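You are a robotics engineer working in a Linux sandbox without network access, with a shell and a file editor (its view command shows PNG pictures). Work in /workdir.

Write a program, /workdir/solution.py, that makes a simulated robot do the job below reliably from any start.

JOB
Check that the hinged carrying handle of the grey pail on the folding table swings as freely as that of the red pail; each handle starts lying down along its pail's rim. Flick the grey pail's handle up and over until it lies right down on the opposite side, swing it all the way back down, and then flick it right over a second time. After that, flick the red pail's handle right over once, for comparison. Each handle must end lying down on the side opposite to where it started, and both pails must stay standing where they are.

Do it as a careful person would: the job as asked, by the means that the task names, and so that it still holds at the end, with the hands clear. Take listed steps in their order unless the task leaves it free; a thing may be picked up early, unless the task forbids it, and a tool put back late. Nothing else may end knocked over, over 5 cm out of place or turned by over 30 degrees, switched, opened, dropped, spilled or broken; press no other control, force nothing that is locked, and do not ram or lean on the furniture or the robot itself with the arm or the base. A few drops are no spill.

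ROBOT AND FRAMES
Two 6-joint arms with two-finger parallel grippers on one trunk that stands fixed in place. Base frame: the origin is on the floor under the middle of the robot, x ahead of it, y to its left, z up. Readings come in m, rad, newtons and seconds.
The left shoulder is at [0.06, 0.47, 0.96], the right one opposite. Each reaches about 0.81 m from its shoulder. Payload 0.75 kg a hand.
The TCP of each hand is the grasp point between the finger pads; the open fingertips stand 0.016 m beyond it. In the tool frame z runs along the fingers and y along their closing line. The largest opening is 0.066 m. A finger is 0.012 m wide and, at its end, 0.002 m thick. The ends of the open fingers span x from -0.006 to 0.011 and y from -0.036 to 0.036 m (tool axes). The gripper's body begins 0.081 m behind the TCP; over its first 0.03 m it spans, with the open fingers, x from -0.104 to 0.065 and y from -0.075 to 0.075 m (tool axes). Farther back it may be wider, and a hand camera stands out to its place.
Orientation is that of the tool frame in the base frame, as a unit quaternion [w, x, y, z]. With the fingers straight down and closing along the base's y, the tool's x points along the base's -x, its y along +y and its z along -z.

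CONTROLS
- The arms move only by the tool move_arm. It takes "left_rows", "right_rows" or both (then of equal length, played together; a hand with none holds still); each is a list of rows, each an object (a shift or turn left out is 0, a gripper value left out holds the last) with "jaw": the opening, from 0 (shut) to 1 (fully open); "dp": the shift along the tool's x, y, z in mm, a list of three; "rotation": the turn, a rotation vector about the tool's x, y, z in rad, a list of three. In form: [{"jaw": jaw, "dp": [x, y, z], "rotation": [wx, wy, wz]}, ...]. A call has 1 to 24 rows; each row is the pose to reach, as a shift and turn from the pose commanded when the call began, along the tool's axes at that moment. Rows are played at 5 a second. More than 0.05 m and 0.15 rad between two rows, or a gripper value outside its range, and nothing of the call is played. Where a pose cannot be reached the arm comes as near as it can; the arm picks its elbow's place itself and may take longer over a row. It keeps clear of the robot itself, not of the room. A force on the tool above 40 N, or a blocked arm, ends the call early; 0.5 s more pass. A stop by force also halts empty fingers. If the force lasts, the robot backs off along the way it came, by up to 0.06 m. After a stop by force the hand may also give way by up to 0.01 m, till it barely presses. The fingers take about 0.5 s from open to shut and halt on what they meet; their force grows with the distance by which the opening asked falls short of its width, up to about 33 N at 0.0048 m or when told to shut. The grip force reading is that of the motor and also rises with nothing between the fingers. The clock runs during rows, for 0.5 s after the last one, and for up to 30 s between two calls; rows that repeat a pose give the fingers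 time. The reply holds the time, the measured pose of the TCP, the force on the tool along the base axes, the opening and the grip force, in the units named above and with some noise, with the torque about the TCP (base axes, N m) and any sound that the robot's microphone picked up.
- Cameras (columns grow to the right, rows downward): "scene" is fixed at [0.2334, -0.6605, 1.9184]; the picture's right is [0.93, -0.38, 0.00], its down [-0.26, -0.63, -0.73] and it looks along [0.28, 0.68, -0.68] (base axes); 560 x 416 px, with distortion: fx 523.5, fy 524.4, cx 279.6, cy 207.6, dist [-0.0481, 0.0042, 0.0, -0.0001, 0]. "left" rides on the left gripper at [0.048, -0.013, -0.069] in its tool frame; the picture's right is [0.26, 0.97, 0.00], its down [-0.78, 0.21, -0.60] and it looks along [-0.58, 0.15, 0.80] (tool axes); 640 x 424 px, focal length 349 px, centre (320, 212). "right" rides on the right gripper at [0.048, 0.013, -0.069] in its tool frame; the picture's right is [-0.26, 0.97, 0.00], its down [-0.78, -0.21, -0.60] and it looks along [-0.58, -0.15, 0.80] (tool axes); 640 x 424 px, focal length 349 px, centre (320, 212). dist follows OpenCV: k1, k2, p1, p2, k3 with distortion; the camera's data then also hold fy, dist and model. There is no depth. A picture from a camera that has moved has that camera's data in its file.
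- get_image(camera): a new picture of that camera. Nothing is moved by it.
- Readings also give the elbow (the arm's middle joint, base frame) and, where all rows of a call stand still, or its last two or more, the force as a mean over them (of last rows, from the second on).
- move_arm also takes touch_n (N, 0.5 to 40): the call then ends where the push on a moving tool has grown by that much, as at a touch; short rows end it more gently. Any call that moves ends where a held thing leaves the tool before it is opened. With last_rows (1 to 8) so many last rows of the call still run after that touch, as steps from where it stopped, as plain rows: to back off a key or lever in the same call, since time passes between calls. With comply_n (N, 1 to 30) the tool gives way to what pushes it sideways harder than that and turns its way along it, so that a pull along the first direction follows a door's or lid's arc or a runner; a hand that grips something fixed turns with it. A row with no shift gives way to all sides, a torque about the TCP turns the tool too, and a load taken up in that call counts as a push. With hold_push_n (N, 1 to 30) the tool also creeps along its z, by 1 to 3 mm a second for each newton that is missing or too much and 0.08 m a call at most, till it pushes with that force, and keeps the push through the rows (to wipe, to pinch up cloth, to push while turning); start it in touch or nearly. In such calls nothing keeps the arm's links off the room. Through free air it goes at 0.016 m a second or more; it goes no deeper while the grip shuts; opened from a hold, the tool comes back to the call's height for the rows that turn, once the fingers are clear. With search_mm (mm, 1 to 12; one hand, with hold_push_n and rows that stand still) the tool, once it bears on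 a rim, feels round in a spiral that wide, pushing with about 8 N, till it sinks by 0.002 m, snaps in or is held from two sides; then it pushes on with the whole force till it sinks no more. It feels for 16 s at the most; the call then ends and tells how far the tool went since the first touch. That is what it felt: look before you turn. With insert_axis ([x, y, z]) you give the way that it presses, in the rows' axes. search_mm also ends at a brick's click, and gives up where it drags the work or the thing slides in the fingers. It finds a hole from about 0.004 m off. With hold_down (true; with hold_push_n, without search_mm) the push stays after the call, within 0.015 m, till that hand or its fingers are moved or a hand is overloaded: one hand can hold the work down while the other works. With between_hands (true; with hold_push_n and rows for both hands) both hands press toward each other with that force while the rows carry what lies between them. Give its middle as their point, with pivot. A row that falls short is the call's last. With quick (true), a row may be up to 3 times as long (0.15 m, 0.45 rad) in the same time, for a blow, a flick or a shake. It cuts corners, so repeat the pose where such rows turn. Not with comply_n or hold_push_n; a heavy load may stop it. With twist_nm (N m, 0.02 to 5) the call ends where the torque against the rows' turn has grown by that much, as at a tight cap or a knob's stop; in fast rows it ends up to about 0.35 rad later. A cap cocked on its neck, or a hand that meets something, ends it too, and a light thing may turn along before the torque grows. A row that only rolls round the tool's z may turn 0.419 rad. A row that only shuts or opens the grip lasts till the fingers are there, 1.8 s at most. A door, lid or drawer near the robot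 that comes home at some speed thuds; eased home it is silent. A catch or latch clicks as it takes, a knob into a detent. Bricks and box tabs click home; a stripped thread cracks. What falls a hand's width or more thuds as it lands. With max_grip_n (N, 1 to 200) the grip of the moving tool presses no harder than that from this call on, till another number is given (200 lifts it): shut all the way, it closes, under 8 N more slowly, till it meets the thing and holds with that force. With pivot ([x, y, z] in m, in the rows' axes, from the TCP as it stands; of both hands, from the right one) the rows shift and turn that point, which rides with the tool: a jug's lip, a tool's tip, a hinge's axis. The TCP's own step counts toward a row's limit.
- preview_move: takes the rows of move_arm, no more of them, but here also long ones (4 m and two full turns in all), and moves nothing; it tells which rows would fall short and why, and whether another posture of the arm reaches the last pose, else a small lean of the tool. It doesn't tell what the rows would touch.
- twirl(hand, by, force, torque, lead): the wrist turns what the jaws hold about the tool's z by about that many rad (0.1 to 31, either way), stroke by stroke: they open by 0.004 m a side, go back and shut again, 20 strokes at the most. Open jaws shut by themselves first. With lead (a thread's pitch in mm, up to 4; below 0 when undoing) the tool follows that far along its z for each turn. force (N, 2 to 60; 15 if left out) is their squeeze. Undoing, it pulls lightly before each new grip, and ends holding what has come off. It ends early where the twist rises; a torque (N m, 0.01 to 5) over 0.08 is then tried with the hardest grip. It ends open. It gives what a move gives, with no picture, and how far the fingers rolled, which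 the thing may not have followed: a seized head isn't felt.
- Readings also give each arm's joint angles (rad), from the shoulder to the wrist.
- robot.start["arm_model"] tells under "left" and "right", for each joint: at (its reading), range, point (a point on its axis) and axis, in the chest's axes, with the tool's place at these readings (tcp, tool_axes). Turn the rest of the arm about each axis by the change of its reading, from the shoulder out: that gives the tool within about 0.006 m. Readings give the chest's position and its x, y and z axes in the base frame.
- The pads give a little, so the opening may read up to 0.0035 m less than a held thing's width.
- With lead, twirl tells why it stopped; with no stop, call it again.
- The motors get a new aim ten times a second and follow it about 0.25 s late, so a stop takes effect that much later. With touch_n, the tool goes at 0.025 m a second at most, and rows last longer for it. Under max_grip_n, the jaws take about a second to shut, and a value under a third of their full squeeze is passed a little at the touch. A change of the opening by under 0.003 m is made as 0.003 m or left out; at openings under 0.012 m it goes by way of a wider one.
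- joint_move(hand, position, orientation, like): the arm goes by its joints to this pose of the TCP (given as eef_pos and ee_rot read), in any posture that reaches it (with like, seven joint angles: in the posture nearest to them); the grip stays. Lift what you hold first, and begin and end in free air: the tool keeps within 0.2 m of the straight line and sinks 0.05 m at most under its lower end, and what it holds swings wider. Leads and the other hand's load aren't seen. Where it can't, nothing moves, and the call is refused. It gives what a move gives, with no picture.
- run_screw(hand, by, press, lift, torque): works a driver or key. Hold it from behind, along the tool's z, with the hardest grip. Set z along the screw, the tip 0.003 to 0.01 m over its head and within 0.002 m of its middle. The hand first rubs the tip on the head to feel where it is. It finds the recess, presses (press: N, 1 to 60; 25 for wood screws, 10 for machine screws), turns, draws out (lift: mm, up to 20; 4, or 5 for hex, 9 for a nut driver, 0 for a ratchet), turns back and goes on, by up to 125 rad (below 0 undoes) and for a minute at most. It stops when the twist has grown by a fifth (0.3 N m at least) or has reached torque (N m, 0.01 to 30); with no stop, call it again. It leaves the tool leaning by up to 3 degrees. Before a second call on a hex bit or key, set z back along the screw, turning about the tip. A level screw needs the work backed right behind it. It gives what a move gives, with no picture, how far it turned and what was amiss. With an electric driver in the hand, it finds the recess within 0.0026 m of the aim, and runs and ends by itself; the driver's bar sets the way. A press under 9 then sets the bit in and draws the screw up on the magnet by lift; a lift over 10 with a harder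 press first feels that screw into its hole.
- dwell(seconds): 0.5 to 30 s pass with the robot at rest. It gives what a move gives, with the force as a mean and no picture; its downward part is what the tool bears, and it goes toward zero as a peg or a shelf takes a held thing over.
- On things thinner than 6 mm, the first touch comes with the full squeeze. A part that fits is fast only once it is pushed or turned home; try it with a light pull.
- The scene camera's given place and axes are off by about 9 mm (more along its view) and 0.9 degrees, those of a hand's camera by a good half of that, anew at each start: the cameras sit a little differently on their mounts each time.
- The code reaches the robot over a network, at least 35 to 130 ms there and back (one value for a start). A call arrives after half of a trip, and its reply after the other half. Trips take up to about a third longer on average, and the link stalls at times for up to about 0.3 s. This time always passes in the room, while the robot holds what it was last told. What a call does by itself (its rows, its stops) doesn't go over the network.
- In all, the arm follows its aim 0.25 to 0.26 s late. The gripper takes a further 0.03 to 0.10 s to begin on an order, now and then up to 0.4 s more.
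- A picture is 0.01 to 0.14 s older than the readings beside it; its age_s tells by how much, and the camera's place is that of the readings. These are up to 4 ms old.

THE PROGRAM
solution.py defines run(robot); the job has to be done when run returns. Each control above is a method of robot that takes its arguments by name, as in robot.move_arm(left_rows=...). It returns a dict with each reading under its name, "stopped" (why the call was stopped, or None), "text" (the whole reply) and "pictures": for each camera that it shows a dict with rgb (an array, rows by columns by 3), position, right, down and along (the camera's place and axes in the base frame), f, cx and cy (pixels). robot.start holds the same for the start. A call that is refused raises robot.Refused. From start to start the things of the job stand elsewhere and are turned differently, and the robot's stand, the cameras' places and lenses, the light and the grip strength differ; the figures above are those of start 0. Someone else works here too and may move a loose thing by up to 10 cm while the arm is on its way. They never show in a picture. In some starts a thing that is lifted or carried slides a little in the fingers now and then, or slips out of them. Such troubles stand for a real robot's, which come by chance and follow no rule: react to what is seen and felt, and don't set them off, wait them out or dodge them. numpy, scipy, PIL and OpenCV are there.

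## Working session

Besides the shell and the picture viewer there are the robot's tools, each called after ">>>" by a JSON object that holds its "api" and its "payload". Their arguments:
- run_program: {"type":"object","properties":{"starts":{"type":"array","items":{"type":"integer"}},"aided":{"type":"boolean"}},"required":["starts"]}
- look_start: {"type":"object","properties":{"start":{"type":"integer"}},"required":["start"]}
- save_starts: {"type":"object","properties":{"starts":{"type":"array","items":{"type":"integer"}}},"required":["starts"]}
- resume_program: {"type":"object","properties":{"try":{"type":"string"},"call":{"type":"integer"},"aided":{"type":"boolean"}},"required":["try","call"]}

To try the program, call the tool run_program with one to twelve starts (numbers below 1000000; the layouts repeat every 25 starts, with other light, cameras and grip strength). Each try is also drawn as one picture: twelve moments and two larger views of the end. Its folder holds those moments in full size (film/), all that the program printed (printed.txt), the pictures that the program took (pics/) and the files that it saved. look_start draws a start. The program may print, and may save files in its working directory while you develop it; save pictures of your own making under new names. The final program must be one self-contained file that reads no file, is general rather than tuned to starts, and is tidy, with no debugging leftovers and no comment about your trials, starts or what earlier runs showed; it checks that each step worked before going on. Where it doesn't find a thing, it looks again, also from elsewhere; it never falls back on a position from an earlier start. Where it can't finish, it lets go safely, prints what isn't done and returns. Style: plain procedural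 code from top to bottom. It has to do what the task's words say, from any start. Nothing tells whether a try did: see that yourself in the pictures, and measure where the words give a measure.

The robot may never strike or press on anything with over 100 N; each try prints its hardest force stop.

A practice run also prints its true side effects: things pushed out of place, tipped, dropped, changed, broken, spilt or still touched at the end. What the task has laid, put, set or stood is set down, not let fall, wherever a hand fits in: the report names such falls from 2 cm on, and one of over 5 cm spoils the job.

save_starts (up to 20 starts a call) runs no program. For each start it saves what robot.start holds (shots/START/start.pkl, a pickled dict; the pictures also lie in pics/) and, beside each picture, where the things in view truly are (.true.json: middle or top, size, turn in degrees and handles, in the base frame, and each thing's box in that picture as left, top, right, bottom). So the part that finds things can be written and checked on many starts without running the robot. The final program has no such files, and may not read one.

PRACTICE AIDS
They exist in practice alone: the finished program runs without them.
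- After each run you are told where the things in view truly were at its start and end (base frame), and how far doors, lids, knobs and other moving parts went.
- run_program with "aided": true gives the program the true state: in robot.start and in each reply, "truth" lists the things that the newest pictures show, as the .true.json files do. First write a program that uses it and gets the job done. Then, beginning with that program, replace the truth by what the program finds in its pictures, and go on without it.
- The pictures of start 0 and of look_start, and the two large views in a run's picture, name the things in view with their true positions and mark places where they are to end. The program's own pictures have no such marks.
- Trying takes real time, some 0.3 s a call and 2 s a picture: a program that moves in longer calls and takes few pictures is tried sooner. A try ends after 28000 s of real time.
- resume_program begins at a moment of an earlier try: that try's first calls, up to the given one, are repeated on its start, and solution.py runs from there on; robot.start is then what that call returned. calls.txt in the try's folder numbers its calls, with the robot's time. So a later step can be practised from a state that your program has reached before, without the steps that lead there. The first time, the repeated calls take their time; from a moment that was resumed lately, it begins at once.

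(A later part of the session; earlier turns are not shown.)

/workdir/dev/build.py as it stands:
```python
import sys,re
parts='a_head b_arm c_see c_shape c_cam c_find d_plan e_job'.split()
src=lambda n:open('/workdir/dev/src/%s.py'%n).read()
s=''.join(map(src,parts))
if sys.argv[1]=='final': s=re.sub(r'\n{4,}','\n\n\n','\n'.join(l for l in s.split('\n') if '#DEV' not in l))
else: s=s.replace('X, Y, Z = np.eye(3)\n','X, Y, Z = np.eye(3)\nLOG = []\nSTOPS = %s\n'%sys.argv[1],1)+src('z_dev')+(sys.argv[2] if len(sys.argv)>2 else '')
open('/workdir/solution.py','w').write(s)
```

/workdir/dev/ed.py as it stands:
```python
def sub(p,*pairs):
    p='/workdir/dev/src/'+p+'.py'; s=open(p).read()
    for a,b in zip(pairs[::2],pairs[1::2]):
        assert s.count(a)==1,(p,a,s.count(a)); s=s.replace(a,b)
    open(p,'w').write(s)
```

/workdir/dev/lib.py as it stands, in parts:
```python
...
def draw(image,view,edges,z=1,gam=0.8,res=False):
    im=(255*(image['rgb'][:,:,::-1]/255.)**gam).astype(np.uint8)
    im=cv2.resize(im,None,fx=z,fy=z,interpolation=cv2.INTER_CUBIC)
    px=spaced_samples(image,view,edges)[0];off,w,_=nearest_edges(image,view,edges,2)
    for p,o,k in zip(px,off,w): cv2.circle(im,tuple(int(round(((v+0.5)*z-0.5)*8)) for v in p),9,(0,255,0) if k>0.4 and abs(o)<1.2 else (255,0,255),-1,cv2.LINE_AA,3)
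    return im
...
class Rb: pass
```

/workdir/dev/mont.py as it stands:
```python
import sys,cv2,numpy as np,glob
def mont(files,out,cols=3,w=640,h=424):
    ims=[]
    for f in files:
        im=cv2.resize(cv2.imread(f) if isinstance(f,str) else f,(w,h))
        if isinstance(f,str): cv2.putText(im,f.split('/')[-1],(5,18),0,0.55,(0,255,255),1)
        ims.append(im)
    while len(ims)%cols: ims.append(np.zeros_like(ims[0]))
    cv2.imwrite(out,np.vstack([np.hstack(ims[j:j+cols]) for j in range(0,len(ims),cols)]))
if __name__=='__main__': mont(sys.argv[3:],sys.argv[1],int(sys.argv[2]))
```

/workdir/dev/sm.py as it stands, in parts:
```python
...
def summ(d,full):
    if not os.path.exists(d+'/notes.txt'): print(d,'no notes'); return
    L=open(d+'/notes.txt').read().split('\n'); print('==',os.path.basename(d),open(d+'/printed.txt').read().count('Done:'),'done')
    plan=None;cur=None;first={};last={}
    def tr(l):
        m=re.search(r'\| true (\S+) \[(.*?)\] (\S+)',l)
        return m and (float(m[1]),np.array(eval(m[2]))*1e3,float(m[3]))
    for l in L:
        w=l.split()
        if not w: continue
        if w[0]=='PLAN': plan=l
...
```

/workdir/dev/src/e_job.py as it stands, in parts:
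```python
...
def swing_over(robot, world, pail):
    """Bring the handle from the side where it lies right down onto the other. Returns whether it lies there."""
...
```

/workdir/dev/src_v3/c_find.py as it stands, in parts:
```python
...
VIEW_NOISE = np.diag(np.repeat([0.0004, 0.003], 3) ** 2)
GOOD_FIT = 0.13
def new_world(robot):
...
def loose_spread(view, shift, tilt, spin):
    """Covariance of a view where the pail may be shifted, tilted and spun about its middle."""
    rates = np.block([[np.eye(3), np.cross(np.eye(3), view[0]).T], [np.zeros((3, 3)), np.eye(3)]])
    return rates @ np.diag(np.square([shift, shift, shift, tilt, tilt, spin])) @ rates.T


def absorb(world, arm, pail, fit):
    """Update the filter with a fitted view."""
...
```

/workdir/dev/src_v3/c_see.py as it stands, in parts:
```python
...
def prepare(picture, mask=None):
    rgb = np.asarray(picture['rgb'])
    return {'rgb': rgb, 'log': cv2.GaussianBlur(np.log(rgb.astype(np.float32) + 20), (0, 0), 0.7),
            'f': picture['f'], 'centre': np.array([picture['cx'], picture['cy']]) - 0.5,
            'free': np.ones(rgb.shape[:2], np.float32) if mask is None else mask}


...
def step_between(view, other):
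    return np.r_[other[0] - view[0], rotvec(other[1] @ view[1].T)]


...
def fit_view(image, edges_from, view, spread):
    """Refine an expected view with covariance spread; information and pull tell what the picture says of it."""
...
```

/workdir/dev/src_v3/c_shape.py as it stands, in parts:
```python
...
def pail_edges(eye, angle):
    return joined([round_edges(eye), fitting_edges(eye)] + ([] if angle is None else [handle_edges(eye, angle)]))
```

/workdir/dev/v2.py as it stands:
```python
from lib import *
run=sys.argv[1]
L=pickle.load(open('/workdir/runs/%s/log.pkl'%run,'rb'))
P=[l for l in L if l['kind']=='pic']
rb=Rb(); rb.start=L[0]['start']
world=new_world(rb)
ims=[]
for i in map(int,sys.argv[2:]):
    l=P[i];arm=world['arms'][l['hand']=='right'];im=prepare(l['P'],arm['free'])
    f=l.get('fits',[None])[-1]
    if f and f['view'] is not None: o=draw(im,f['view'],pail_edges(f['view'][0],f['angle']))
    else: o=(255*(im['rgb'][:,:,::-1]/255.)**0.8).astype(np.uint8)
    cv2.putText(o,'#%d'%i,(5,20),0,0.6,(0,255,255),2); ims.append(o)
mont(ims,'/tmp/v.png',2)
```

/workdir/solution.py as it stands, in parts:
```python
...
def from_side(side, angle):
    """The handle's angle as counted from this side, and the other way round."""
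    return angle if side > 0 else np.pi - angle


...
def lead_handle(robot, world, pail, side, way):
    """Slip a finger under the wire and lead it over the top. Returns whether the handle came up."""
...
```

```bash
cd /workdir/dev; cat > t18.py <<'E'
from lib import *
L=pickle.load(open('/workdir/runs/%s/log.pkl'%sys.argv[1],'rb'))
P=[l for l in L if l['kind']=='pic']
rb=Rb(); rb.start=L[0]['start']
world=new_world(rb);ims=[]
for i in map(int,sys.argv[2:]):
    l=P[i];arm=world['arms'][l['hand']=='right'];im=prepare(l['P'],arm['free']);f=l['fits'][-1];view=f['ekf']
    sp=loose_spread(view,0.001,0.003,0.005)+VIEW_NOISE
    for d in (0,loose_spread(view,0.015,0,0.05)):
        fit=fit_view(im,lambda eye:pail_edges(eye,f['angle']),view,sp+d)
        print(i,round(fit['total'],1),round(fit['score'],3),step_between(view,fit['view'])*1e3)
        ims.append(draw(im,fit['view'],pail_edges(fit['view'][0],f['angle'])))
mont(ims,'/tmp/v.png',2)
E
python t18.py 026_start81 32 35; cat trk.py
```

```text
32 16.7 0.184 [ 0.75  1.03  0.65 -1.05 -1.64  1.74]
32 23.7 0.224 [ 6.85 17.7  -2.75  0.49 -1.94 11.1 ]
35 14.7 0.176 [ 0.35  0.42 -0.   -1.07 -0.8   2.82]
35 23.8 0.221 [ 1.45 10.16 -0.76 -0.21 -3.28 -3.3 ]
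from base import *
G=dict(Ro=0.113,Ri=0.109,zt=0.020,zb=0.007,rr=0.002,sp=0.010,sw=0.25,rt=0.104,rb=0.088,zf=-0.22,
       w0=0.123,w1=0.123,w2=0.124,w3=0.125,w4=0.126,wr=0.002,Ru=0.120,Lr=0.045,r1=0.010,r2=0.009,
       lo=0.120,lw=0.014,lt=0.014,lb=-0.016,bo=0.112,bz=-0.035)
def contours(eye,th,G):
    "edge points, tangents, group, in the pail frame; th: handle elevation from +x (rad)"
    out=[]
    def add(X,g,T=None):
        out.append((X,np.gradient(X,axis=0) if T is None else np.broadcast_to(T,X.shape),np.full(len(X),g)))
    Z=np.array([0,0,1.0])
    ps=np.linspace(0,2*np.pi,120,endpoint=False)
    er=np.c_[np.cos(ps),np.sin(ps),0*ps]
    bump=G['sp']*np.exp(-((ps-np.pi)/G['sw'])**2)
    dr=er@eye-G['Ro'];dz=eye[2]-0.014
    nr,nz=np.abs(dz)+0*dr,-dr*np.sign(dz)
    k=np.hypot(nr,nz);nr,nz=nr/k,nz/k
    for sg in (1,-1):
        r=np.where(sg*nr>0,G['Ro']-G['rr'],G['Ri']+G['rr'])+sg*nr*G['rr']+bump
        z=np.where(sg*nz>0,G['zt']-G['rr'],G['zb']+G['rr'])+sg*nz*G['rr']
        under=sg*nz<0
        r=np.where(under,G['Ro']+bump,r);z=np.where(under,G['zb'],z)
        X=er*r[:,None]+Z*z[:,None]
        T=np.gradient(er*(G['Ro']+bump)[:,None],axis=0)
        keep=~(under&(dr<0))
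        out.append((X[keep],T[keep],np.where(under,1,0)[keep]))
    slope=(G['rt']-G['rb'])/(0.0-G['zf'])
    d=np.hypot(eye[0],eye[1]);re=G['rt']+slope*eye[2]
    if d>re:
        zs=np.linspace(G['zf']+0.01,-0.045,16)
        for sg in (1,-1):
            a=np.arctan2(eye[1],eye[0])+sg*np.arccos(re/d)
            add(np.c_[(G['rt']+slope*zs)*np.cos(a),(G['rt']+slope*zs)*np.sin(a),zs],2)
        add((er*G['rb']+Z*G['zf'])[::3],3)
        keep=(er[::3]@eye)>re
        out[-1]=tuple(v[keep] for v in out[-1])
    U=np.array([np.cos(th),0,np.sin(th)]);A=np.array([0,1.0,0])
    al=np.radians(np.linspace(3,66,22));rw=np.interp(np.degrees(al),[0,17,34,51,68],[G['w%d'%i] for i in range(5)])
    def tube(C,r,g):
        T=np.gradient(C,axis=0);N=np.cross(T,eye-C);N/=np.linalg.norm(N,axis=1)[:,None]
        for sg in (1,-1): add(C+sg*N*np.reshape(r,(-1,1)),g,T)
    for sg in (1,-1): tube(np.outer(rw*np.sin(al),U)+np.outer(sg*rw*np.cos(al),A),G['wr'],4)
    s=np.linspace(-0.88,0.88,14)
    tube(G['Ru']*U+np.outer(s*G['Lr'],A),G['r1']+(G['r2']-G['r1'])*s**2,5)
    for sg in (1,-1):
        e=np.linspace(-0.6,0.6,4);C=G['Ru']*U+sg*G['Lr']*A
        v=unit((eye-C)*[1,0,1]);w=np.cross(A,v);far=np.sign(sg*(eye-C)[1])
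        add(C+G['r2']*0.8*(np.outer(np.sin(e),w)-far*np.outer(np.cos(e),v)),6)
    t=np.linspace(0.15,0.85,5)[:,None]
    for sg in (1,-1):
        if sg*eye[1]>G['lo']:
            c=np.array([[x,sg*G['lo'],z] for x,z in ((-G['lw'],G['lt']),(G['lw'],G['lt']),(G['lw'],G['lb']),(-G['lw'],G['lb']))])
            for i in range(4): add(c[i]+t*(c[(i+1)%4]-c[i]),7)
    for a in np.radians(np.arange(30,360,60)):
        e=np.array([np.sin(a),np.cos(a),0])
        tube(e*G['bo']+np.outer(np.linspace(G['bz']+0.004,0.003,6),Z),0.0013,8)
    X,T,g=(np.concatenate(v) for v in zip(*out))
    return X,T,g
def hidden(eye,X,G,g):
    D=X-eye;h=np.zeros(len(X),bool);L=np.linalg.norm(D,axis=1)
    lip=np.where(g<=1,0.03,0.002)
    for r,slope,z0,z1,tol in ((G['rt'],(G['rt']-G['rb'])/-G['zf'],G['zf'],G['zb'],np.where((g==2)|(g==3),9,0.001)),(G['Ro']-0.002,0,G['zb'],G['zt']-0.001,lip)):
        r0=r+slope*eye[2]
        a=D[:,0]**2+D[:,1]**2-(slope*D[:,2])**2;b=D[:,:2]@eye[:2]-r0*slope*D[:,2];c=eye[0]**2+eye[1]**2-r0**2
        disc=b*b-a*c
        for sg in (1,-1):
            t=(-b+sg*np.sqrt(np.maximum(disc,0)))/a;z=eye[2]+t*D[:,2]
            h|=(disc>1e-9)&(t>0)&((1-t)*L>tol)&(z>z0)&(z<z1)
    t=(G['zb']-eye[2])/D[:,2]
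    h|=(g>1)&(t>0)&(t<1)&(np.hypot(*(eye[:2]+t[:,None]*D[:,:2]).T)<G['Ro'])
    return h
def project(P,Y):
    x=Y[...,:2]/np.maximum(Y[...,2:],1e-3)
    if 'dist' in P:
        r2=np.minimum((x**2).sum(-1,keepdims=True),2);x=x*(1+P['dist'][0]*r2+P['dist'][1]*r2**2)
    return x*[P['f'],P.get('fy',P['f'])]+[P['cx']-0.5,P['cy']-0.5]
def logim(P):
    if 'log' not in P: P['log']=cv2.GaussianBlur(np.log(P['rgb'].astype(np.float32)+20),(0,0),0.7)
    return P['log']
def samples(P,e,C,th,G,mask=None,groups=None):
    X,T,g=contours(e,th,G)
    Y=(X-e)@C;uv=project(P,Y);T=T/np.linalg.norm(T,axis=1)[:,None]
    t=project(P,Y+1e-4*T@C)-uv;tl=np.linalg.norm(t,axis=1);t/=tl[:,None]+1e-12
    H,W=P['rgb'].shape[:2]
    ok=(Y[:,2]>0.03)&(uv[:,0]>2)&(uv[:,0]<W-3)&(uv[:,1]>2)&(uv[:,1]<H-3)&~hidden(e,X,G,g)
    if groups is not None: ok&=np.isin(g,groups)
    if mask is not None:
        ij=np.clip(uv.astype(int),0,[W-1,H-1]);ok&=~mask[ij[:,1],ij[:,0]]
    return X,uv,np.c_[-t[:,1],t[:,0]],g,ok
def profiles(P,uv,n,K,mask=None):
    s=np.arange(-K-1,K+2);t=np.c_[n[:,1],-n[:,0]]
    xy=(uv[:,None]+s[None,:,None]*n[:,None]).astype(np.float32)
    I=sum(cv2.remap(logim(P),(xy+(k*t[:,None])).astype(np.float32),None,cv2.INTER_LINEAR,borderMode=cv2.BORDER_REPLICATE) for k in (-3,-1,1,3))/4
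    D=(I[:,2:]-I[:,:-2])/2
    m=D.mean(2);g=np.sqrt(m**2+4*((D-m[...,None])**2).sum(2))
    if mask is not None: g*=1-cv2.remap(mask.astype(np.float32),xy[:,1:-1].copy(),None,cv2.INTER_NEAREST,borderMode=cv2.BORDER_CONSTANT,borderValue=1)
    return g
def moved(e,C,d,o):
    "camera shifted by d[:3] and turned by d[3:] about the point o"
    M=rv(d[3:6]);return o+M@(e-o)+d[:3],M@C
def jac(P,e,C,X,n,o):
    u0=project(P,(X-e)@C);J=[]
    for k in range(6):
        d=np.zeros(6);d[k]=1e-5;e1,C1=moved(e,C,d,o)
        J.append(((project(P,(X-e1)@C1)-u0)*n).sum(1)/1e-5)
    return np.array(J).T
from scipy.ndimage import gaussian_filter1d,maximum_filter1d
def edginess(g):
    L=g/(g+0.03)
    return L-gaussian_filter1d(L,4,axis=1,mode='nearest')
def coarse(P,e,C,th,G,sig,mask=None,K=40,groups=None,rng=None):
    rng=rng or np.random.default_rng(0)
    X,uv,n,g,ok=samples(P,e,C,th,G,mask,groups);X,uv,n=X[ok],uv[ok],n[ok]
    L=edginess(profiles(P,uv,n,K,mask));J=jac(P,e,C,X,n,e)
    rows=np.arange(len(X))*(2*K+1)
    D=rng.normal(size=(3000,6))*sig
    for blur,keep in ((5,150),(3.5,100),(2.5,60),(1.5,40),(1,20),(0.7,1)):
        B=gaussian_filter1d(maximum_filter1d(L,int(blur)*2-1 if blur>=2 else 1,axis=1),blur*0.6,axis=1);B[:,0]=B[:,-1]=B.mean()
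        S=B.ravel()[np.clip(np.rint(D@J.T).astype(int)+K,0,2*K)+rows].sum(1)-0.5*((D/sig)**2).sum(1)
        top=D[np.argsort(-S)[:keep]]
        Lc=np.linalg.cholesky(np.linalg.inv(J.T@J/len(X)/(blur*0.8)**2*6+np.diag(4/sig**2)))
        D=np.r_[top,top[rng.integers(len(top),size=2500)]+rng.normal(size=(2500,6))@Lc.T*1.5]
    return moved(e,C,top[0],e)
def matches(P,e,C,th,G,K,mask=None,groups=None):
    X,uv,n,g,ok=samples(P,e,C,th,G,mask,groups)
    p=profiles(P,uv[ok],n[ok],K+1,mask);s=np.arange(-K,K+1)
    c=p[:,1:-1];pk=(c>=p[:,:-2])&(c>p[:,2:])
    w=pk*c/(c+0.03)*np.exp(-0.5*(s/(0.7*K))**2);i=w.argmax(1);r=np.arange(len(i))
    a,b,d=p[r,i],p[r,i+1],p[r,i+2]
    off=s[i]+np.clip(0.5*(a-d)/np.minimum(a-2*b+d,-1e-9),-0.5,0.5)
    return X[ok],uv[ok],n[ok],g[ok],off,(w[r,i]>0)*(b/(b+0.03))**2,ok
def fine(P,e,C,th,G,e0,C0,sig,mask=None,Ks=(5,4,3,3,2,2),groups=None):
    for K in Ks:
        X,uv,n,g,off,w,ok=matches(P,e,C,th,G,K,mask,groups)
        J=jac(P,e,C,X,n,e);d0=np.r_[e-e0,Rot.from_matrix(C@C0.T).as_rotvec()];d=np.zeros(6)
        for it in range(3):
            W=w/(1+((off-J@d)/(0.4*K))**2)/4
            H=J.T@(J*W[:,None])+np.diag(1/sig**2)
            d=np.linalg.solve(H,J.T@(W*off)-d0/sig**2)
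        e,C=moved(e,C,d,e)
    return e,C,np.linalg.inv(H),float((w*(np.abs(off)<1.2)).mean())
def draw(P,e,C,th,G,mask=None,z=1):
    im=(255*(P['rgb'][:,:,::-1]/255.)**0.8).astype(np.uint8)
    if z!=1: im=cv2.resize(im,None,fx=z,fy=z,interpolation=cv2.INTER_CUBIC)
    X,uv,n,g,ok=samples(P,e,C,th,G,mask)
    col=[(0,255,0),(0,200,200),(255,255,0),(255,128,0),(255,0,255),(255,0,0),(255,0,0),(0,128,255),(0,255,255)]
    for p,k in zip(uv[ok],g[ok]): cv2.circle(im,tuple(int(round(((v+0.5)*z-0.5)*8)) for v in p),9,col[k],-1,cv2.LINE_AA,3)
    return im
def pailframe(t):
    a=np.array(t['axis'],float);a=unit(a*[1,1,0]);return np.array(t['pivot']),np.c_[np.cross(a,[0,0,1]),a,[0,0,1]]
def camin(P,c,F): return F.T@(P['position']-c),F.T@Rot.from_matrix(np.c_[P['right'],P['down'],P['along']]).as_matrix()
def fingermask(pics):
    S=np.array([p['rgb'].max(2) for p in pics]);m=(np.percentile(S,60,axis=0)<105).astype(np.uint8)
    m=cv2.morphologyEx(m,cv2.MORPH_OPEN,np.ones((5,5)))
    return cv2.dilate(m,np.ones((9,9)))>0
```

View /tmp/v.png

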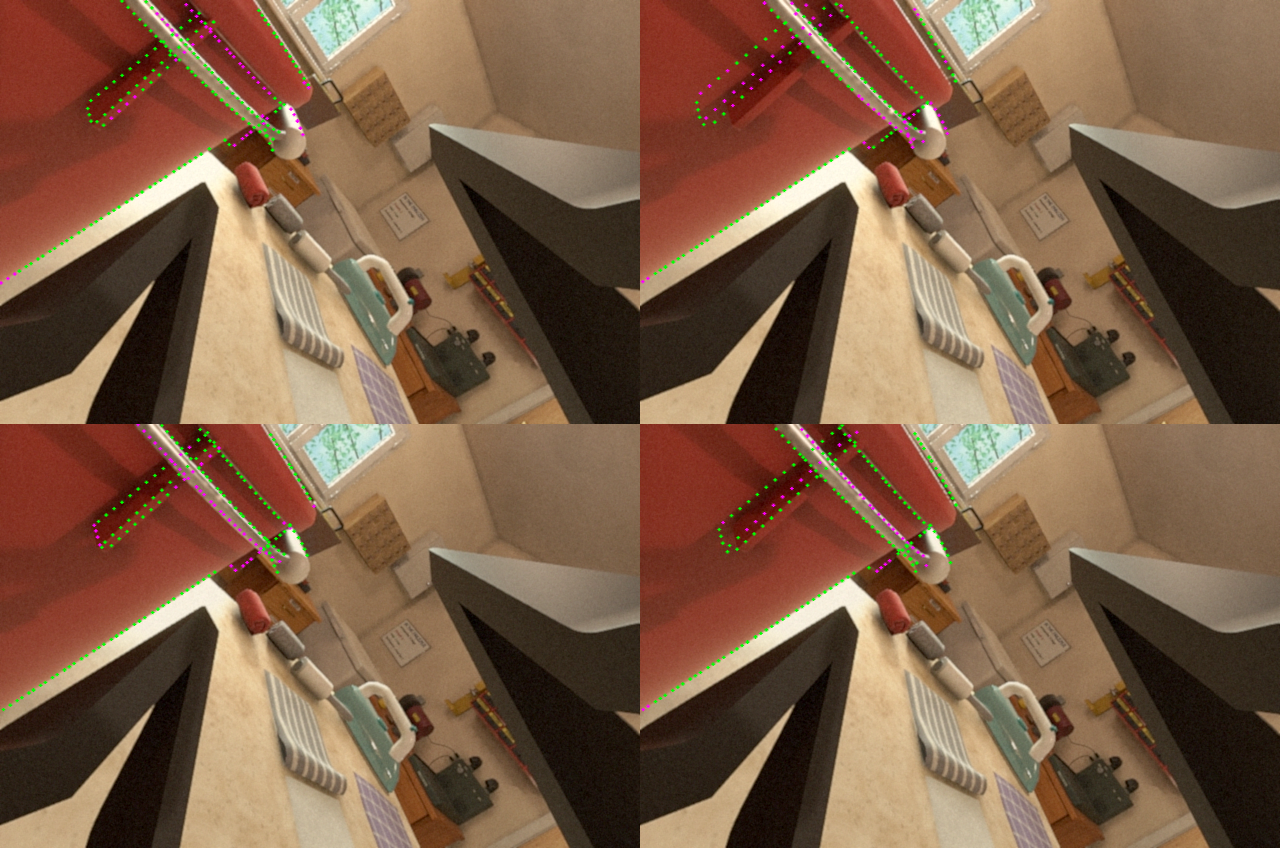

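```bash
cd /workdir/dev; python - <<'E'
from ed import sub
sub('e_job',
'''    """Refine the pail's pose from close by. Returns False if it isn't where it should be."""
''','''    """Refine the pail's pose from close by. Returns False if it isn't where it should be.

    Each such alarm leads to a new look at the whole pail, so the next one needs better grounds.
    """
''',
"""    moved = elsewhere['total'] > fit['total'] + 8 and np.linalg.norm(elsewhere['view'][0] - fit['view'][0]) > 0.006
    there = fit['score'] > pail['least score'] and fit['surprise'] < 40 and not moved
    if there:
        absorb(world, arm, pail, fit)
    else:
        pail['least score'] = max(0.8 * pail['least score'], 0.07)
""",
"""    trust, shift = 1 + pail['alarms'], np.linalg.norm(elsewhere['view'][0] - fit['view'][0])
    moved = elsewhere['total'] > fit['total'] + 8 * trust and shift > 0.006
    there = fit['score'] > GOOD_FIT / trust ** 0.4 and fit['surprise'] < 40 * trust and not moved
    if there:
        absorb(world, arm, pail, fit)
    else:
        pail['alarms'] += 1
""",
"side, pail['reach in'], pail['least score'] = None, 0.0, GOOD_FIT","side, pail['reach in'], pail['alarms'] = None, 0.0, 0",
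"            while steps and swing_over(robot, world, steps[0][0]):\n                print('Done:', steps.pop(0)[1])\n",
"            while steps and swing_over(robot, world, steps[0][0]):\n                print('Done:', steps.pop(0)[1])\n")
E
python build.py 1 "
import builtins
def print(*a):
    if a[0] == 'Done:': NOTES.append('DONE')
    else: builtins.print(*a)
"; sed -i "s|open(d+'/printed.txt').read().count('Done:')|open(d+'/printed.txt').read().count('Done:')+L.count('DONE')|" sm.py
```

```text
(no output)
```

>>> {"api": "run_program", "payload": {"starts": [100,101,102,104,105,107,108,109,110,111,112,114], "aided": true}}

```text
start 100: the program ran to its end; ended at 253 s after 107 calls; force stops 0; side effects: none; picture: runs/027_start100/film.png
truly, at the start (base frame, m): well pail handle middle [0.577, 0.174, 1.094], turned to 93.0 degrees (shut 93.0, open -93.0); flush pail handle middle [0.666, -0.26, 1.094], turned to 93.0 degrees (shut 93.0, open -93.0); flush pail middle [0.55, -0.26, 1.0], turned 90.0 degrees; soap bar drawer middle [0.485, -0.362, 0.776], slid to 0.0 (shut 0.0, open 0.27)
truly, at the end (base frame, m): well pail handle middle [0.452, -0.021, 1.094], turned to -93.0 degrees (shut 93.0, open -93.0); flush pail handle middle [0.433, -0.26, 1.094], turned to -93.0 degrees (shut 93.0, open -93.0); flush pail middle [0.549, -0.262, 1.0], turned 89.0 degrees; soap bar drawer middle [0.485, -0.362, 0.776], slid to 0.0 (shut 0.0, open 0.27)
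truly, parts that move: well pail handle turns from 93 (shut) to -93 (open) degrees: 93 at the start, -93 to 93 on the way, -93 at the end; flush pail handle turns from 93 (shut) to -93 (open) degrees: 93 at the start, -93 to 93 on the way, -93 at the end; soap bar drawer slides from 0 (shut) to 270 (open) mm: 0 at the start, 0 to 0 on the way, 0 at the end

start 101: the program ran to its end; ended at 258 s after 108 calls; force stops 0; side effects: none; picture: runs/027_start101/film.png
truly, at the start (base frame, m): well pail handle middle [0.626, 0.164, 1.094], turned to 93.0 degrees (shut 93.0, open -93.0); flush pail handle middle [0.664, -0.125, 1.094], turned to 93.0 degrees (shut 93.0, open -93.0); well pail middle [0.512, 0.146, 1.0], turned 99.0 degrees; flush pail middle [0.55, -0.143, 1.0], turned 99.0 degrees
truly, at the end (base frame, m): well pail handle middle [0.398, 0.135, 1.094], turned to -93.0 degrees (shut 93.0, open -93.0); flush pail handle middle [0.435, -0.161, 1.094], turned to -93.0 degrees (shut 93.0, open -93.0); well pail middle [0.513, 0.151, 1.0], turned 98.0 degrees; flush pail middle [0.55, -0.144, 1.0], turned 99.0 degrees
truly, parts that move: well pail handle turns from 93 (shut) to -93 (open) degrees: 93 at the start, -93 to 93 on the way, -93 at the end; flush pail handle turns from 93 (shut) to -93 (open) degrees: 93 at the start, -93 to 93 on the way, -93 at the end

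start 102: the program ran to its end; ended at 360 s after 128 calls; force stops 0; side effects: none; picture: runs/027_start102/film.png
truly, at the start (base frame, m): well pail handle middle [0.572, 0.023, 1.094], turned to 93.0 degrees (shut 93.0, open -93.0); flush pail handle middle [0.592, -0.129, 1.094], turned to 93.0 degrees (shut 93.0, open -93.0); flush pail middle [0.541, -0.233, 1.0], turned 154.0 degrees; well pail middle [0.515, 0.123, 1.0], turned 30.0 degrees
truly, at the end (base frame, m): well pail handle middle [0.451, 0.219, 1.094], turned to -93.0 degrees (shut 93.0, open -93.0); flush pail handle middle [0.489, -0.336, 1.094], turned to -93.0 degrees (shut 93.0, open -93.0); flush pail middle [0.539, -0.232, 1.0], turned 154.0 degrees; well pail middle [0.508, 0.118, 1.0], turned 29.0 degrees
truly, parts that move: well pail handle turns from 93 (shut) to -93 (open) degrees: 93 at the start, -93 to 93 on the way, -93 at the end; flush pail handle turns from 93 (shut) to -93 (open) degrees: 93 at the start, -93 to 93 on the way, -93 at the end; soap bar drawer slides from 0 (shut) to 270 (open) mm: 0 at the start, 0 to 0 on the way, 0 at the end

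start 104: the program ran to its end; ended at 242 s after 106 calls; force stops 0; side effects: none; picture: runs/027_start104/film.png
truly, at the start (base frame, m): well pail handle middle [0.577, 0.321, 1.094], turned to 93.0 degrees (shut 93.0, open -93.0); flush pail handle middle [0.605, -0.206, 1.094], turned to 93.0 degrees (shut 93.0, open -93.0); well pail middle [0.562, 0.206, 1.0], turned 172.0 degrees
truly, at the end (base frame, m): well pail handle middle [0.543, 0.091, 1.094], turned to -93.0 degrees (shut 93.0, open -93.0); flush pail handle middle [0.459, -0.026, 1.094], turned to -93.0 degrees (shut 93.0, open -93.0); well pail middle [0.555, 0.206, 1.0], turned 174.0 degrees
truly, parts that move: well pail handle turns from 93 (shut) to -93 (open) degrees: 93 at the start, -93 to 93 on the way, -93 at the end; flush pail handle turns from 93 (shut) to -93 (open) degrees: 93 at the start, -93 to 93 on the way, -93 at the end; moth block drawer slides from 0 (shut) to 270 (open) mm: 0 at the start, 0 to 0 on the way, 0 at the end; soap bar drawer slides from 0 (shut) to 270 (open) mm: 0 at the start, 0 to 0 on the way, 0 at the end

start 105: the program ran to its end; ended at 267 s after 115 calls; force stops 0; side effects: none; picture: runs/027_start105/film.png
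truly, at the start (base frame, m): well pail handle middle [0.629, 0.154, 1.094], turned to 93.0 degrees (shut 93.0, open -93.0); flush pail handle middle [0.665, -0.209, 1.094], turned to 93.0 degrees (shut 93.0, open -93.0); well pail middle [0.518, 0.188, 1.0], turned 73.0 degrees; flush pail middle [0.552, -0.184, 1.0], turned 78.0 degrees
truly, at the end (base frame, m): well pail handle middle [0.412, 0.227, 1.094], turned to -93.0 degrees (shut 93.0, open -93.0); flush pail handle middle [0.439, -0.16, 1.094], turned to -93.0 degrees (shut 93.0, open -93.0); well pail middle [0.522, 0.191, 1.0], turned 72.0 degrees; flush pail middle [0.552, -0.185, 1.0], turned 78.0 degrees
truly, parts that move: well pail handle turns from 93 (shut) to -93 (open) degrees: 93 at the start, -93 to 93 on the way, -93 at the end; flush pail handle turns from 93 (shut) to -93 (open) degrees: 93 at the start, -93 to 93 on the way, -93 at the end; soap bar drawer slides from 0 (shut) to 270 (open) mm: 0 at the start, 0 to 0 on the way, 0 at the end

start 107: the program ran to its end; ended at 293 s after 129 calls; force stops 0; side effects: none; picture: runs/027_start107/film.png
truly, at the start (base frame, m): well pail handle middle [0.651, 0.252, 1.094], turned to 93.0 degrees (shut 93.0, open -93.0); flush pail handle middle [0.575, -0.032, 1.094], turned to 93.0 degrees (shut 93.0, open -93.0); well pail middle [0.552, 0.192, 1.0], turned 121.0 degrees; flush pail middle [0.545, -0.144, 1.0], turned 165.0 degrees
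truly, at the end (base frame, m): well pail handle middle [0.456, 0.144, 1.094], turned to -93.0 degrees (shut 93.0, open -93.0); flush pail handle middle [0.514, -0.256, 1.094], turned to -93.0 degrees (shut 93.0, open -93.0); well pail middle [0.558, 0.199, 1.0], turned 118.0 degrees; flush pail middle [0.543, -0.144, 1.0], turned 165.0 degrees
truly, parts that move: well pail handle turns from 93 (shut) to -93 (open) degrees: 93 at the start, -93 to 93 on the way, -93 at the end; flush pail handle turns from 93 (shut) to -93 (open) degrees: 93 at the start, -93 to 93 on the way, -93 at the end; moth block drawer slides from 0 (shut) to 270 (open) mm: 0 at the start, 0 to 0 on the way, 0 at the end; soap bar drawer slides from 0 (shut) to 270 (open) mm: 0 at the start, 0 to 0 on the way, 0 at the end

start 108: the program ran to its end; ended at 240 s after 109 calls; force stops 0; side effects: none; picture: runs/027_start108/film.png
truly, at the start (base frame, m): well pail handle middle [0.686, 0.195, 1.094], turned to 93.0 degrees (shut 93.0, open -93.0); flush pail handle middle [0.683, -0.162, 1.094], turned to 93.0 degrees (shut 93.0, open -93.0); well pail middle [0.571, 0.182, 1.0], turned 96.0 degrees; flush pail middle [0.568, -0.172, 1.0], turned 95.0 degrees
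truly, at the end (base frame, m): well pail handle middle [0.456, 0.177, 1.094], turned to -93.0 degrees (shut 93.0, open -93.0); flush pail handle middle [0.453, -0.183, 1.094], turned to -93.0 degrees (shut 93.0, open -93.0); well pail middle [0.571, 0.191, 1.0], turned 97.0 degrees; flush pail middle [0.569, -0.174, 1.0], turned 95.0 degrees
truly, parts that move: well pail handle turns from 93 (shut) to -93 (open) degrees: 93 at the start, -93 to 93 on the way, -93 at the end; flush pail handle turns from 93 (shut) to -93 (open) degrees: 93 at the start, -93 to 93 on the way, -93 at the end

start 109: the program ran to its end; ended at 235 s after 103 calls; force stops 0; side effects: none; picture: runs/027_start109/film.png
truly, at the start (base frame, m): well pail handle middle [0.649, 0.102, 1.094], turned to 93.0 degrees (shut 93.0, open -93.0); flush pail handle middle [0.632, -0.166, 1.094], turned to 93.0 degrees (shut 93.0, open -93.0); flush pail middle [0.517, -0.18, 1.0], turned 97.0 degrees; well pail middle [0.535, 0.124, 1.0], turned 79.0 degrees
truly, at the end (base frame, m): well pail handle middle [0.423, 0.153, 1.094], turned to -93.0 degrees (shut 93.0, open -93.0); flush pail handle middle [0.403, -0.195, 1.094], turned to -93.0 degrees (shut 93.0, open -93.0); flush pail middle [0.518, -0.181, 1.0], turned 97.0 degrees; well pail middle [0.536, 0.13, 1.0], turned 79.0 degrees
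truly, parts that move: well pail handle turns from 93 (shut) to -93 (open) degrees: 93 at the start, -93 to 93 on the way, -93 at the end; flush pail handle turns from 93 (shut) to -93 (open) degrees: 93 at the start, -93 to 93 on the way, -93 at the end; moth block drawer slides from 0 (shut) to 270 (open) mm: 0 at the start, 0 to 0 on the way, 0 at the end; soap bar drawer slides from 0 (shut) to 270 (open) mm: 0 at the start, 0 to 0 on the way, 0 at the end

start 110: the program ran to its end; ended at 262 s after 107 calls; force stops 0; side effects: none; picture: runs/027_start110/film.png
truly, at the start (base frame, m): well pail handle middle [0.526, 0.065, 1.094], turned to 93.0 degrees (shut 93.0, open -93.0); flush pail handle middle [0.597, -0.192, 1.094], turned to 93.0 degrees (shut 93.0, open -93.0); flush pail middle [0.484, -0.218, 1.0], turned 103.0 degrees; well pail middle [0.508, 0.179, 1.0], turned 9.0 degrees
truly, at the end (base frame, m): well pail handle middle [0.478, 0.285, 1.094], turned to -93.0 degrees (shut 93.0, open -93.0); flush pail handle middle [0.372, -0.245, 1.094], turned to -93.0 degrees (shut 93.0, open -93.0); flush pail middle [0.485, -0.219, 1.0], turned 103.0 degrees; well pail middle [0.505, 0.173, 1.0], turned 14.0 degrees
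truly, parts that move: well pail handle turns from 93 (shut) to -93 (open) degrees: 93 at the start, -93 to 93 on the way, -93 at the end; flush pail handle turns from 93 (shut) to -93 (open) degrees: 93 at the start, -93 to 93 on the way, -93 at the end

start 111: the program ran to its end; ended at 343 s after 122 calls; force stops 0; side effects: none; picture: runs/027_start111/film.png
truly, at the start (base frame, m): well pail handle middle [0.518, -0.002, 1.094], turned to 93.0 degrees (shut 93.0, open -93.0); flush pail handle middle [0.57, -0.224, 1.094], turned to 93.0 degrees (shut 93.0, open -93.0); flush pail middle [0.458, -0.196, 1.0], turned 76.0 degrees; well pail middle [0.5, 0.112, 1.0], turned 9.0 degrees
truly, at the end (base frame, m): well pail handle middle [0.473, 0.223, 1.094], turned to -93.0 degrees (shut 93.0, open -93.0); flush pail handle middle [0.346, -0.17, 1.094], turned to -93.0 degrees (shut 93.0, open -93.0); flush pail middle [0.458, -0.198, 1.0], turned 76.0 degrees; well pail middle [0.498, 0.11, 1.0], turned 12.0 degrees
truly, parts that move: well pail handle turns from 93 (shut) to -93 (open) degrees: 93 at the start, -93 to 93 on the way, -93 at the end; flush pail handle turns from 93 (shut) to -93 (open) degrees: 93 at the start, -93 to 93 on the way, -93 at the end

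start 112: the program ran to its end; ended at 258 s after 108 calls; force stops 0; side effects: none; picture: runs/027_start112/film.png
truly, at the start (base frame, m): well pail handle middle [0.539, 0.075, 1.094], turned to 93.0 degrees (shut 93.0, open -93.0); flush pail handle middle [0.587, -0.214, 1.094], turned to 93.0 degrees (shut 93.0, open -93.0); flush pail middle [0.482, -0.263, 1.0], turned 115.0 degrees; well pail middle [0.426, 0.102, 1.0], turned 77.0 degrees; soap bar drawer middle [0.435, -0.312, 0.776], slid to 0.0 (shut 0.0, open 0.27)
truly, at the end (base frame, m): well pail handle middle [0.315, 0.133, 1.094], turned to -93.0 degrees (shut 93.0, open -93.0); flush pail handle middle [0.377, -0.314, 1.094], turned to -93.0 degrees (shut 93.0, open -93.0); flush pail middle [0.483, -0.266, 1.0], turned 114.0 degrees; well pail middle [0.427, 0.105, 1.0], turned 76.0 degrees; soap bar drawer middle [0.435, -0.312, 0.776], slid to 0.0 (shut 0.0, open 0.27)
truly, parts that move: well pail handle turns from 93 (shut) to -93 (open) degrees: 93 at the start, -93 to 93 on the way, -93 at the end; flush pail handle turns from 93 (shut) to -93 (open) degrees: 93 at the start, -93 to 93 on the way, -93 at the end; soap bar drawer slides from 0 (shut) to 270 (open) mm: 0 at the start, 0 to 0 on the way, 0 at the end; moth block drawer slides from 0 (shut) to 270 (open) mm: 0 at the start, 0 to 0 on the way, 0 at the end

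start 114: the program ran to its end; ended at 274 s after 113 calls; force stops 0; side effects: none; picture: runs/027_start114/film.png
truly, at the start (base frame, m): well pail handle middle [0.574, 0.08, 1.094], turned to 93.0 degrees (shut 93.0, open -93.0); flush pail handle middle [0.596, -0.117, 1.094], turned to 93.0 degrees (shut 93.0, open -93.0); well pail middle [0.531, 0.187, 1.0], turned 22.0 degrees; flush pail middle [0.486, -0.154, 1.0], turned 109.0 degrees
truly, at the end (base frame, m): well pail handle middle [0.482, 0.292, 1.094], turned to -93.0 degrees (shut 93.0, open -93.0); flush pail handle middle [0.378, -0.193, 1.094], turned to -93.0 degrees (shut 93.0, open -93.0); well pail middle [0.524, 0.185, 1.0], turned 22.0 degrees; flush pail middle [0.487, -0.155, 1.0], turned 109.0 degrees
truly, parts that move: well pail handle turns from 93 (shut) to -93 (open) degrees: 93 at the start, -93 to 93 on the way, -93 at the end; flush pail handle turns from 93 (shut) to -93 (open) degrees: 93 at the start, -93 to 93 on the way, -93 at the end; soap bar drawer slides from 0 (shut) to 270 (open) mm: 0 at the start, 0 to 0 on the way, 0 at the end
```

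```bash
cd /workdir/dev; python sm.py 027 | cut -c1-250 | grep -vE 'd[0-4]mm [+-][0-2]$'
```

```text
== 027_start100 4 done
  total {'grey': '3mm +2', 'red': '2mm -1'} pics 39
== 027_start101 4 done
  total {'grey': '5mm -1', 'red': '1mm +0'} pics 40
== 027_start102 4 done
    ! track 0.118 3.4 -3.1 0.008
  total {'grey': '9mm -1', 'red': '2mm +0'} pics 44
== 027_start104 4 done
  total {'grey': '7mm +1', 'red': '1mm -1'} pics 39
== 027_start105 4 done
    ! track 0.190 0.826 13.3 0.012
  total {'grey': '5mm -2', 'red': '1mm -1'} pics 44
== 027_start107 4 done
  #11 grey -1 l 111 58/58/58/58/58 64/70/66/60/56 15/19/21/21/22 d48 | s0.19 r122.7 s0.17/r122.7 h22.2 [48:42 6mm -1] [72:-3 6mm -1] [96:-3 6mm -1] ->a183 true 183 d6mm -1
  total {'grey': '9mm -3', 'red': '2mm +1'} pics 48
== 027_start108 4 done
  total {'grey': '9mm +1', 'red': '2mm +0'} pics 41
== 027_start109 4 done
  total {'grey': '6mm -1', 'red': '1mm +0'} pics 39
== 027_start110 4 done
  total {'grey': '7mm +5', 'red': '1mm +0'} pics 39
== 027_start111 4 done
  total {'grey': '3mm +3', 'red': '2mm +0'} pics 41
== 027_start112 4 done
  total {'grey': '3mm -1', 'red': '3mm -1'} pics 39
== 027_start114 4 done
    ! track 0.126 2.9 0.483 0.005
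  total {'grey': '7mm +0', 'red': '1mm +0'} pics 41
```

```bash
cd /workdir/dev; grep -E '^#(1[1-9]|2[0-7]) |^PLAN grey -1' ../runs/027_start107/notes.txt | cut -c1-165; python v2.py 027_start107 15 16 24 25
```

```text
PLAN grey -1 left (1.975 7399.3) [111] [58/58/58/58/58 64/70/66/60/56 15/19/21/21/22 d48]
#11 grey l track s0.24 T20 u2 a183.0 ekf r199.1 z-41.2 fit r199.0 z-40.9 drv[1.4 0.3 1.6] | true 183.0 [0.552, 0.194, 1.1] 31
#12 grey l track s0.23 T18 u1 a183.0 ekf r153.9 z-28.6 fit r153.9 z-28.3 drv[ 1.9 -0.  -0.6] | true 183.0 [0.552, 0.194, 1.1] 31
#13 grey l track s0.19 T12 u0 a183.0 ekf r133.1 z-20.2 fit r133.1 z-20.1 drv[-1.3 -1.3 -0.1] | true 183.0 [0.552, 0.194, 1.1] 31
#14 grey l track s0.21 T14 u0 a183.0 ekf r122.7 z-8.7 fit r122.6 z-8.8 drv[-0.5  0.2  0.9] | true 183.0 [0.552, 0.194, 1.1] 31
#15 grey l lift s0.17 T9 u2 a168.0 ekf r120.8 z19.3 fit r122.7 z19.2 drv[ 0.2  0.6 -1.9] | true 168.4 [0.552, 0.195, 1.1] 31
#16 grey l arc48 ekf r123.9 z77.4 drv[-0.9 -2.8  1.3] | true 137.5 [0.558, 0.195, 1.1] 30
#17 grey l arc72 ekf r124.8 z100.9 drv[0.4 1.7 2.5] | true 183.0 [0.558, 0.195, 1.1] 30
#18 grey l arc96 ekf r122.9 z104.7 drv[-0.6 -0.2  0.6] | true 183.0 [0.558, 0.195, 1.1] 30
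#19 grey l inspect s0.28 T59 u0 a183.0 pose [0.559 0.199 1.102] 30.2 err [ -1.  -2.  -3.  27.  11. -33.] | true 183.0 [0.558, 0.195, 1.1] 30
PLAN grey -1 left (2.1 7326.2) [1-11] [54/54/55/55/53 49/50/50/51/51 20/18/20/18/18 d52]
#20 grey l track s0.22 T43 u1 a183.0 ekf r192.1 z-43.6 fit r192.1 z-43.5 drv[-0.9 -1.8 -0.7] | true 183.0 [0.558, 0.195, 1.1] 30
#21 grey l track s0.25 T57 u0 a183.0 ekf r150.6 z-27.8 fit r150.6 z-27.8 drv[0.9 0.3 0.3] | true 183.0 [0.558, 0.195, 1.1] 30
#22 grey l track s0.25 T57 u0 a183.0 ekf r131.0 z-20.4 fit r131.1 z-20.4 drv[-0.8 -0.5 -0.8] | true 183.0 [0.558, 0.195, 1.1] 30
#23 grey l track s0.26 T56 u0 a183.0 ekf r122.6 z-8.6 fit r122.6 z-8.6 drv[-0.3  1.   0.3] | true 183.0 [0.558, 0.195, 1.1] 30
#24 grey l lift s0.25 T66 u2 a167.4 ekf r122.0 z20.8 fit r119.4 z20.3 drv[-1.1 -1.9 -0.4] | true 167.1 [0.556, 0.195, 1.1] 31
#25 grey l arc48 ekf r121.5 z71.3 drv[ 0.6 -1.3 -1.4] | true 133.1 [0.557, 0.196, 1.1] 29
#26 grey l arc72 ekf r123.0 z94.2 drv[-0.9  1.4 -0.7] | true 109.1 [0.557, 0.197, 1.1] 29
#27 grey l arc96 ekf r123.1 z100.2 drv[0.6 1.3 0.2] | true 84.0 [0.557, 0.197, 1.1] 29
```

View /tmp/v.png

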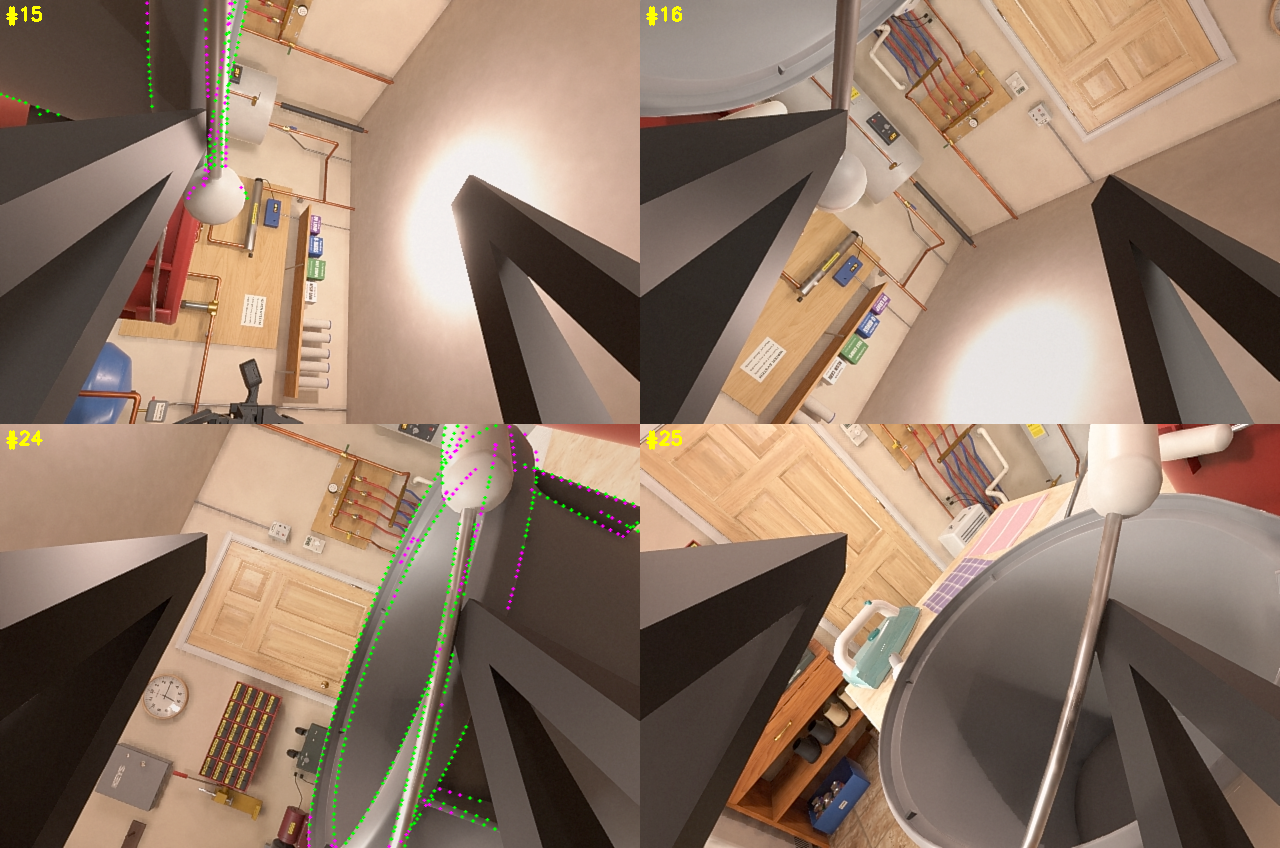

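```bash
cd /workdir/dev; python - <<'E'
from ed import sub
sub('e_job',
"""        if side and from_side(side, pail['angle']) > np.radians(176):
            return True
""",
"""        if side and from_side(side, pail['angle']) > np.radians(176):
            return True
""",
"""            if lead_handle(robot, world, pail, towards, way):
                side = towards
""",
"""            if lead_handle(robot, world, pail, towards, way):
                side = towards
                pail['reach in'] += 0.001  # in case the wire was lost on the way
""")
E
python build.py final; wc ../solution.py; awk 'length>120{print FNR": "length}' ../solution.py | tr '\n' ' '; grep -nE 'LOG|note\(|report\(|DEV|STOPS|HANDS|FIRST|truth|open\(' ../solution.py; python - <<'E'
import ast,builtins,re
s=open('/workdir/solution.py').read();t=ast.parse(s)
defs=[n.name for n in t.body if isinstance(n,ast.FunctionDef)]+[x.id for n in t.body if isinstance(n,ast.Assign) for tg in n.targets for x in ast.walk(tg) if isinstance(x,ast.Name)]
print('unused',[d for d in defs if len(re.findall(r'\b%s\b'%d,s))<2])
for f in t.body:
    if isinstance(f,ast.FunctionDef):
        st={x.id for x in ast.walk(f) if isinstance(x,ast.Name) and isinstance(x.ctx,ast.Store)}|{a.arg for x in ast.walk(f) if isinstance(x,ast.arguments) for a in x.args}
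        ld={x.id for x in ast.walk(f) if isinstance(x,ast.Name) and isinstance(x.ctx,ast.Load)}
        if st-ld-{'_'}: print(f.name,'unused locals',st-ld-{'_'})
        inner={x.name for x in ast.walk(f) if isinstance(x,ast.FunctionDef)}
        und=ld-st-set(defs)-set(dir(builtins))-inner-{'np','cv2','itertools','Rotation','least_squares','gaussian_filter1d','maximum_filter1d'}
        if und: print(f.name,'undefined',und)
print('no docstring',[f.name for f in t.body if isinstance(f,ast.FunctionDef) and not ast.get_docstring(f)])
E
```

```text
 1000  6731 52281 ../solution.py
54: 122 272: 121 318: 123 351: 123 438: 122 555: 136 562: 126 666: 121 732: 122 763: 132 764: 147 784: 121 794: 130 881: 126 unused []
calibrate_camera unused locals {'eye'}
run undefined {'refusal'}
no docstring ['turn', 'about', 'rotvec', 'unit', 'read_pose', 'new_arm', 'nearest_on', 'prepare', 'project', 'pick', 'shifted', 'step_between', 'colour_slope', 'line_edge', 'joined', 'wall_radius', 'tube_edges', 'pail_edges', 'finger_edges', 'new_world', 'add_doubt', 'expected_spread', 'take_image', 'spun', 'other_arm', 'park_others', 'run']
```

```bash
cd /workdir/dev; cp ../solution.py /tmp/before.py; awk 'length>120{print FNR": "$0}' ../solution.py
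```

```text
54:     """Joint angles for a pose of the TCP; branch is the sign of the wrist's bend. Out of reach, the elbow is straight."""
272:             change = np.linalg.solve(root.T @ information @ root + np.eye(6), root.T @ rates.T @ (weights * offsets) - u)
318:     out = unit(np.where((to_first > 0) & (to_second > 0), first + second, abs(to_second) * first + abs(to_first) * second))
351:         points = ring + across * LIP_HALF_WIDTH * np.cos(touch) + (across * LIP_LEAN + Z * LIP_HALF_HEIGHT) * np.sin(touch)
438:     world = {'state': state, 'spread': np.diag(np.r_[JOINT_DOUBT, JOINT_DOUBT, np.ones(8)] ** 2), 'arms': [], 'pails': []}
555:         scores[:, (np.linalg.norm(rays - rays[best], axis=1) < 0.06) & (np.linalg.norm(places - places[best], axis=1) < 0.07)] = -np.inf
562:     body = np.concatenate([np.c_[r * np.cos(turns), r * np.sin(turns), np.full(24, z)] for r, z in ((0.1, 0), (0.08, -0.19))])
666:     return np.moveaxis(np.maximum(1 - np.abs(np.interp(angles, WAY_ANGLES, knots)[..., None] - knots), 0) @ table, -1, 0)
732:     wishes = [(54 - around[:, :1]) / 14, slide / 22, np.minimum(slide[:, :3], 0), np.diff(cross) / 45, np.diff(hook) / 40,
763:         fit = least_squares(misses, guess.ravel(), rates, (WAY_LOW.ravel(), WAY_HIGH.ravel()), args=(way,), ftol=1e-5, max_nfev=120)
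764:         ways.append(dict(way, table=fit.x.reshape(WAY_LOW.shape), cost=2 * fit.cost + 1 - way['branch'] + 1000 * (terms(way, fit.x)[1].max() > 1)))
784:     """Joints that show a pail at target past the fingers, from near one of the wished places; None if there are none."""
794:     good = (joint_room(arm, q) > 0.1) & (clearance(world, arm, q, active) > 0.06) & (np.linalg.norm(target - eyes, axis=1) > 0.29)
881:         whole = fit_view(image, lambda eye: pail_edges(eye, angle), fit['view'], loose_spread(fit['view'], 0.002, 0.01, 0.02))
```

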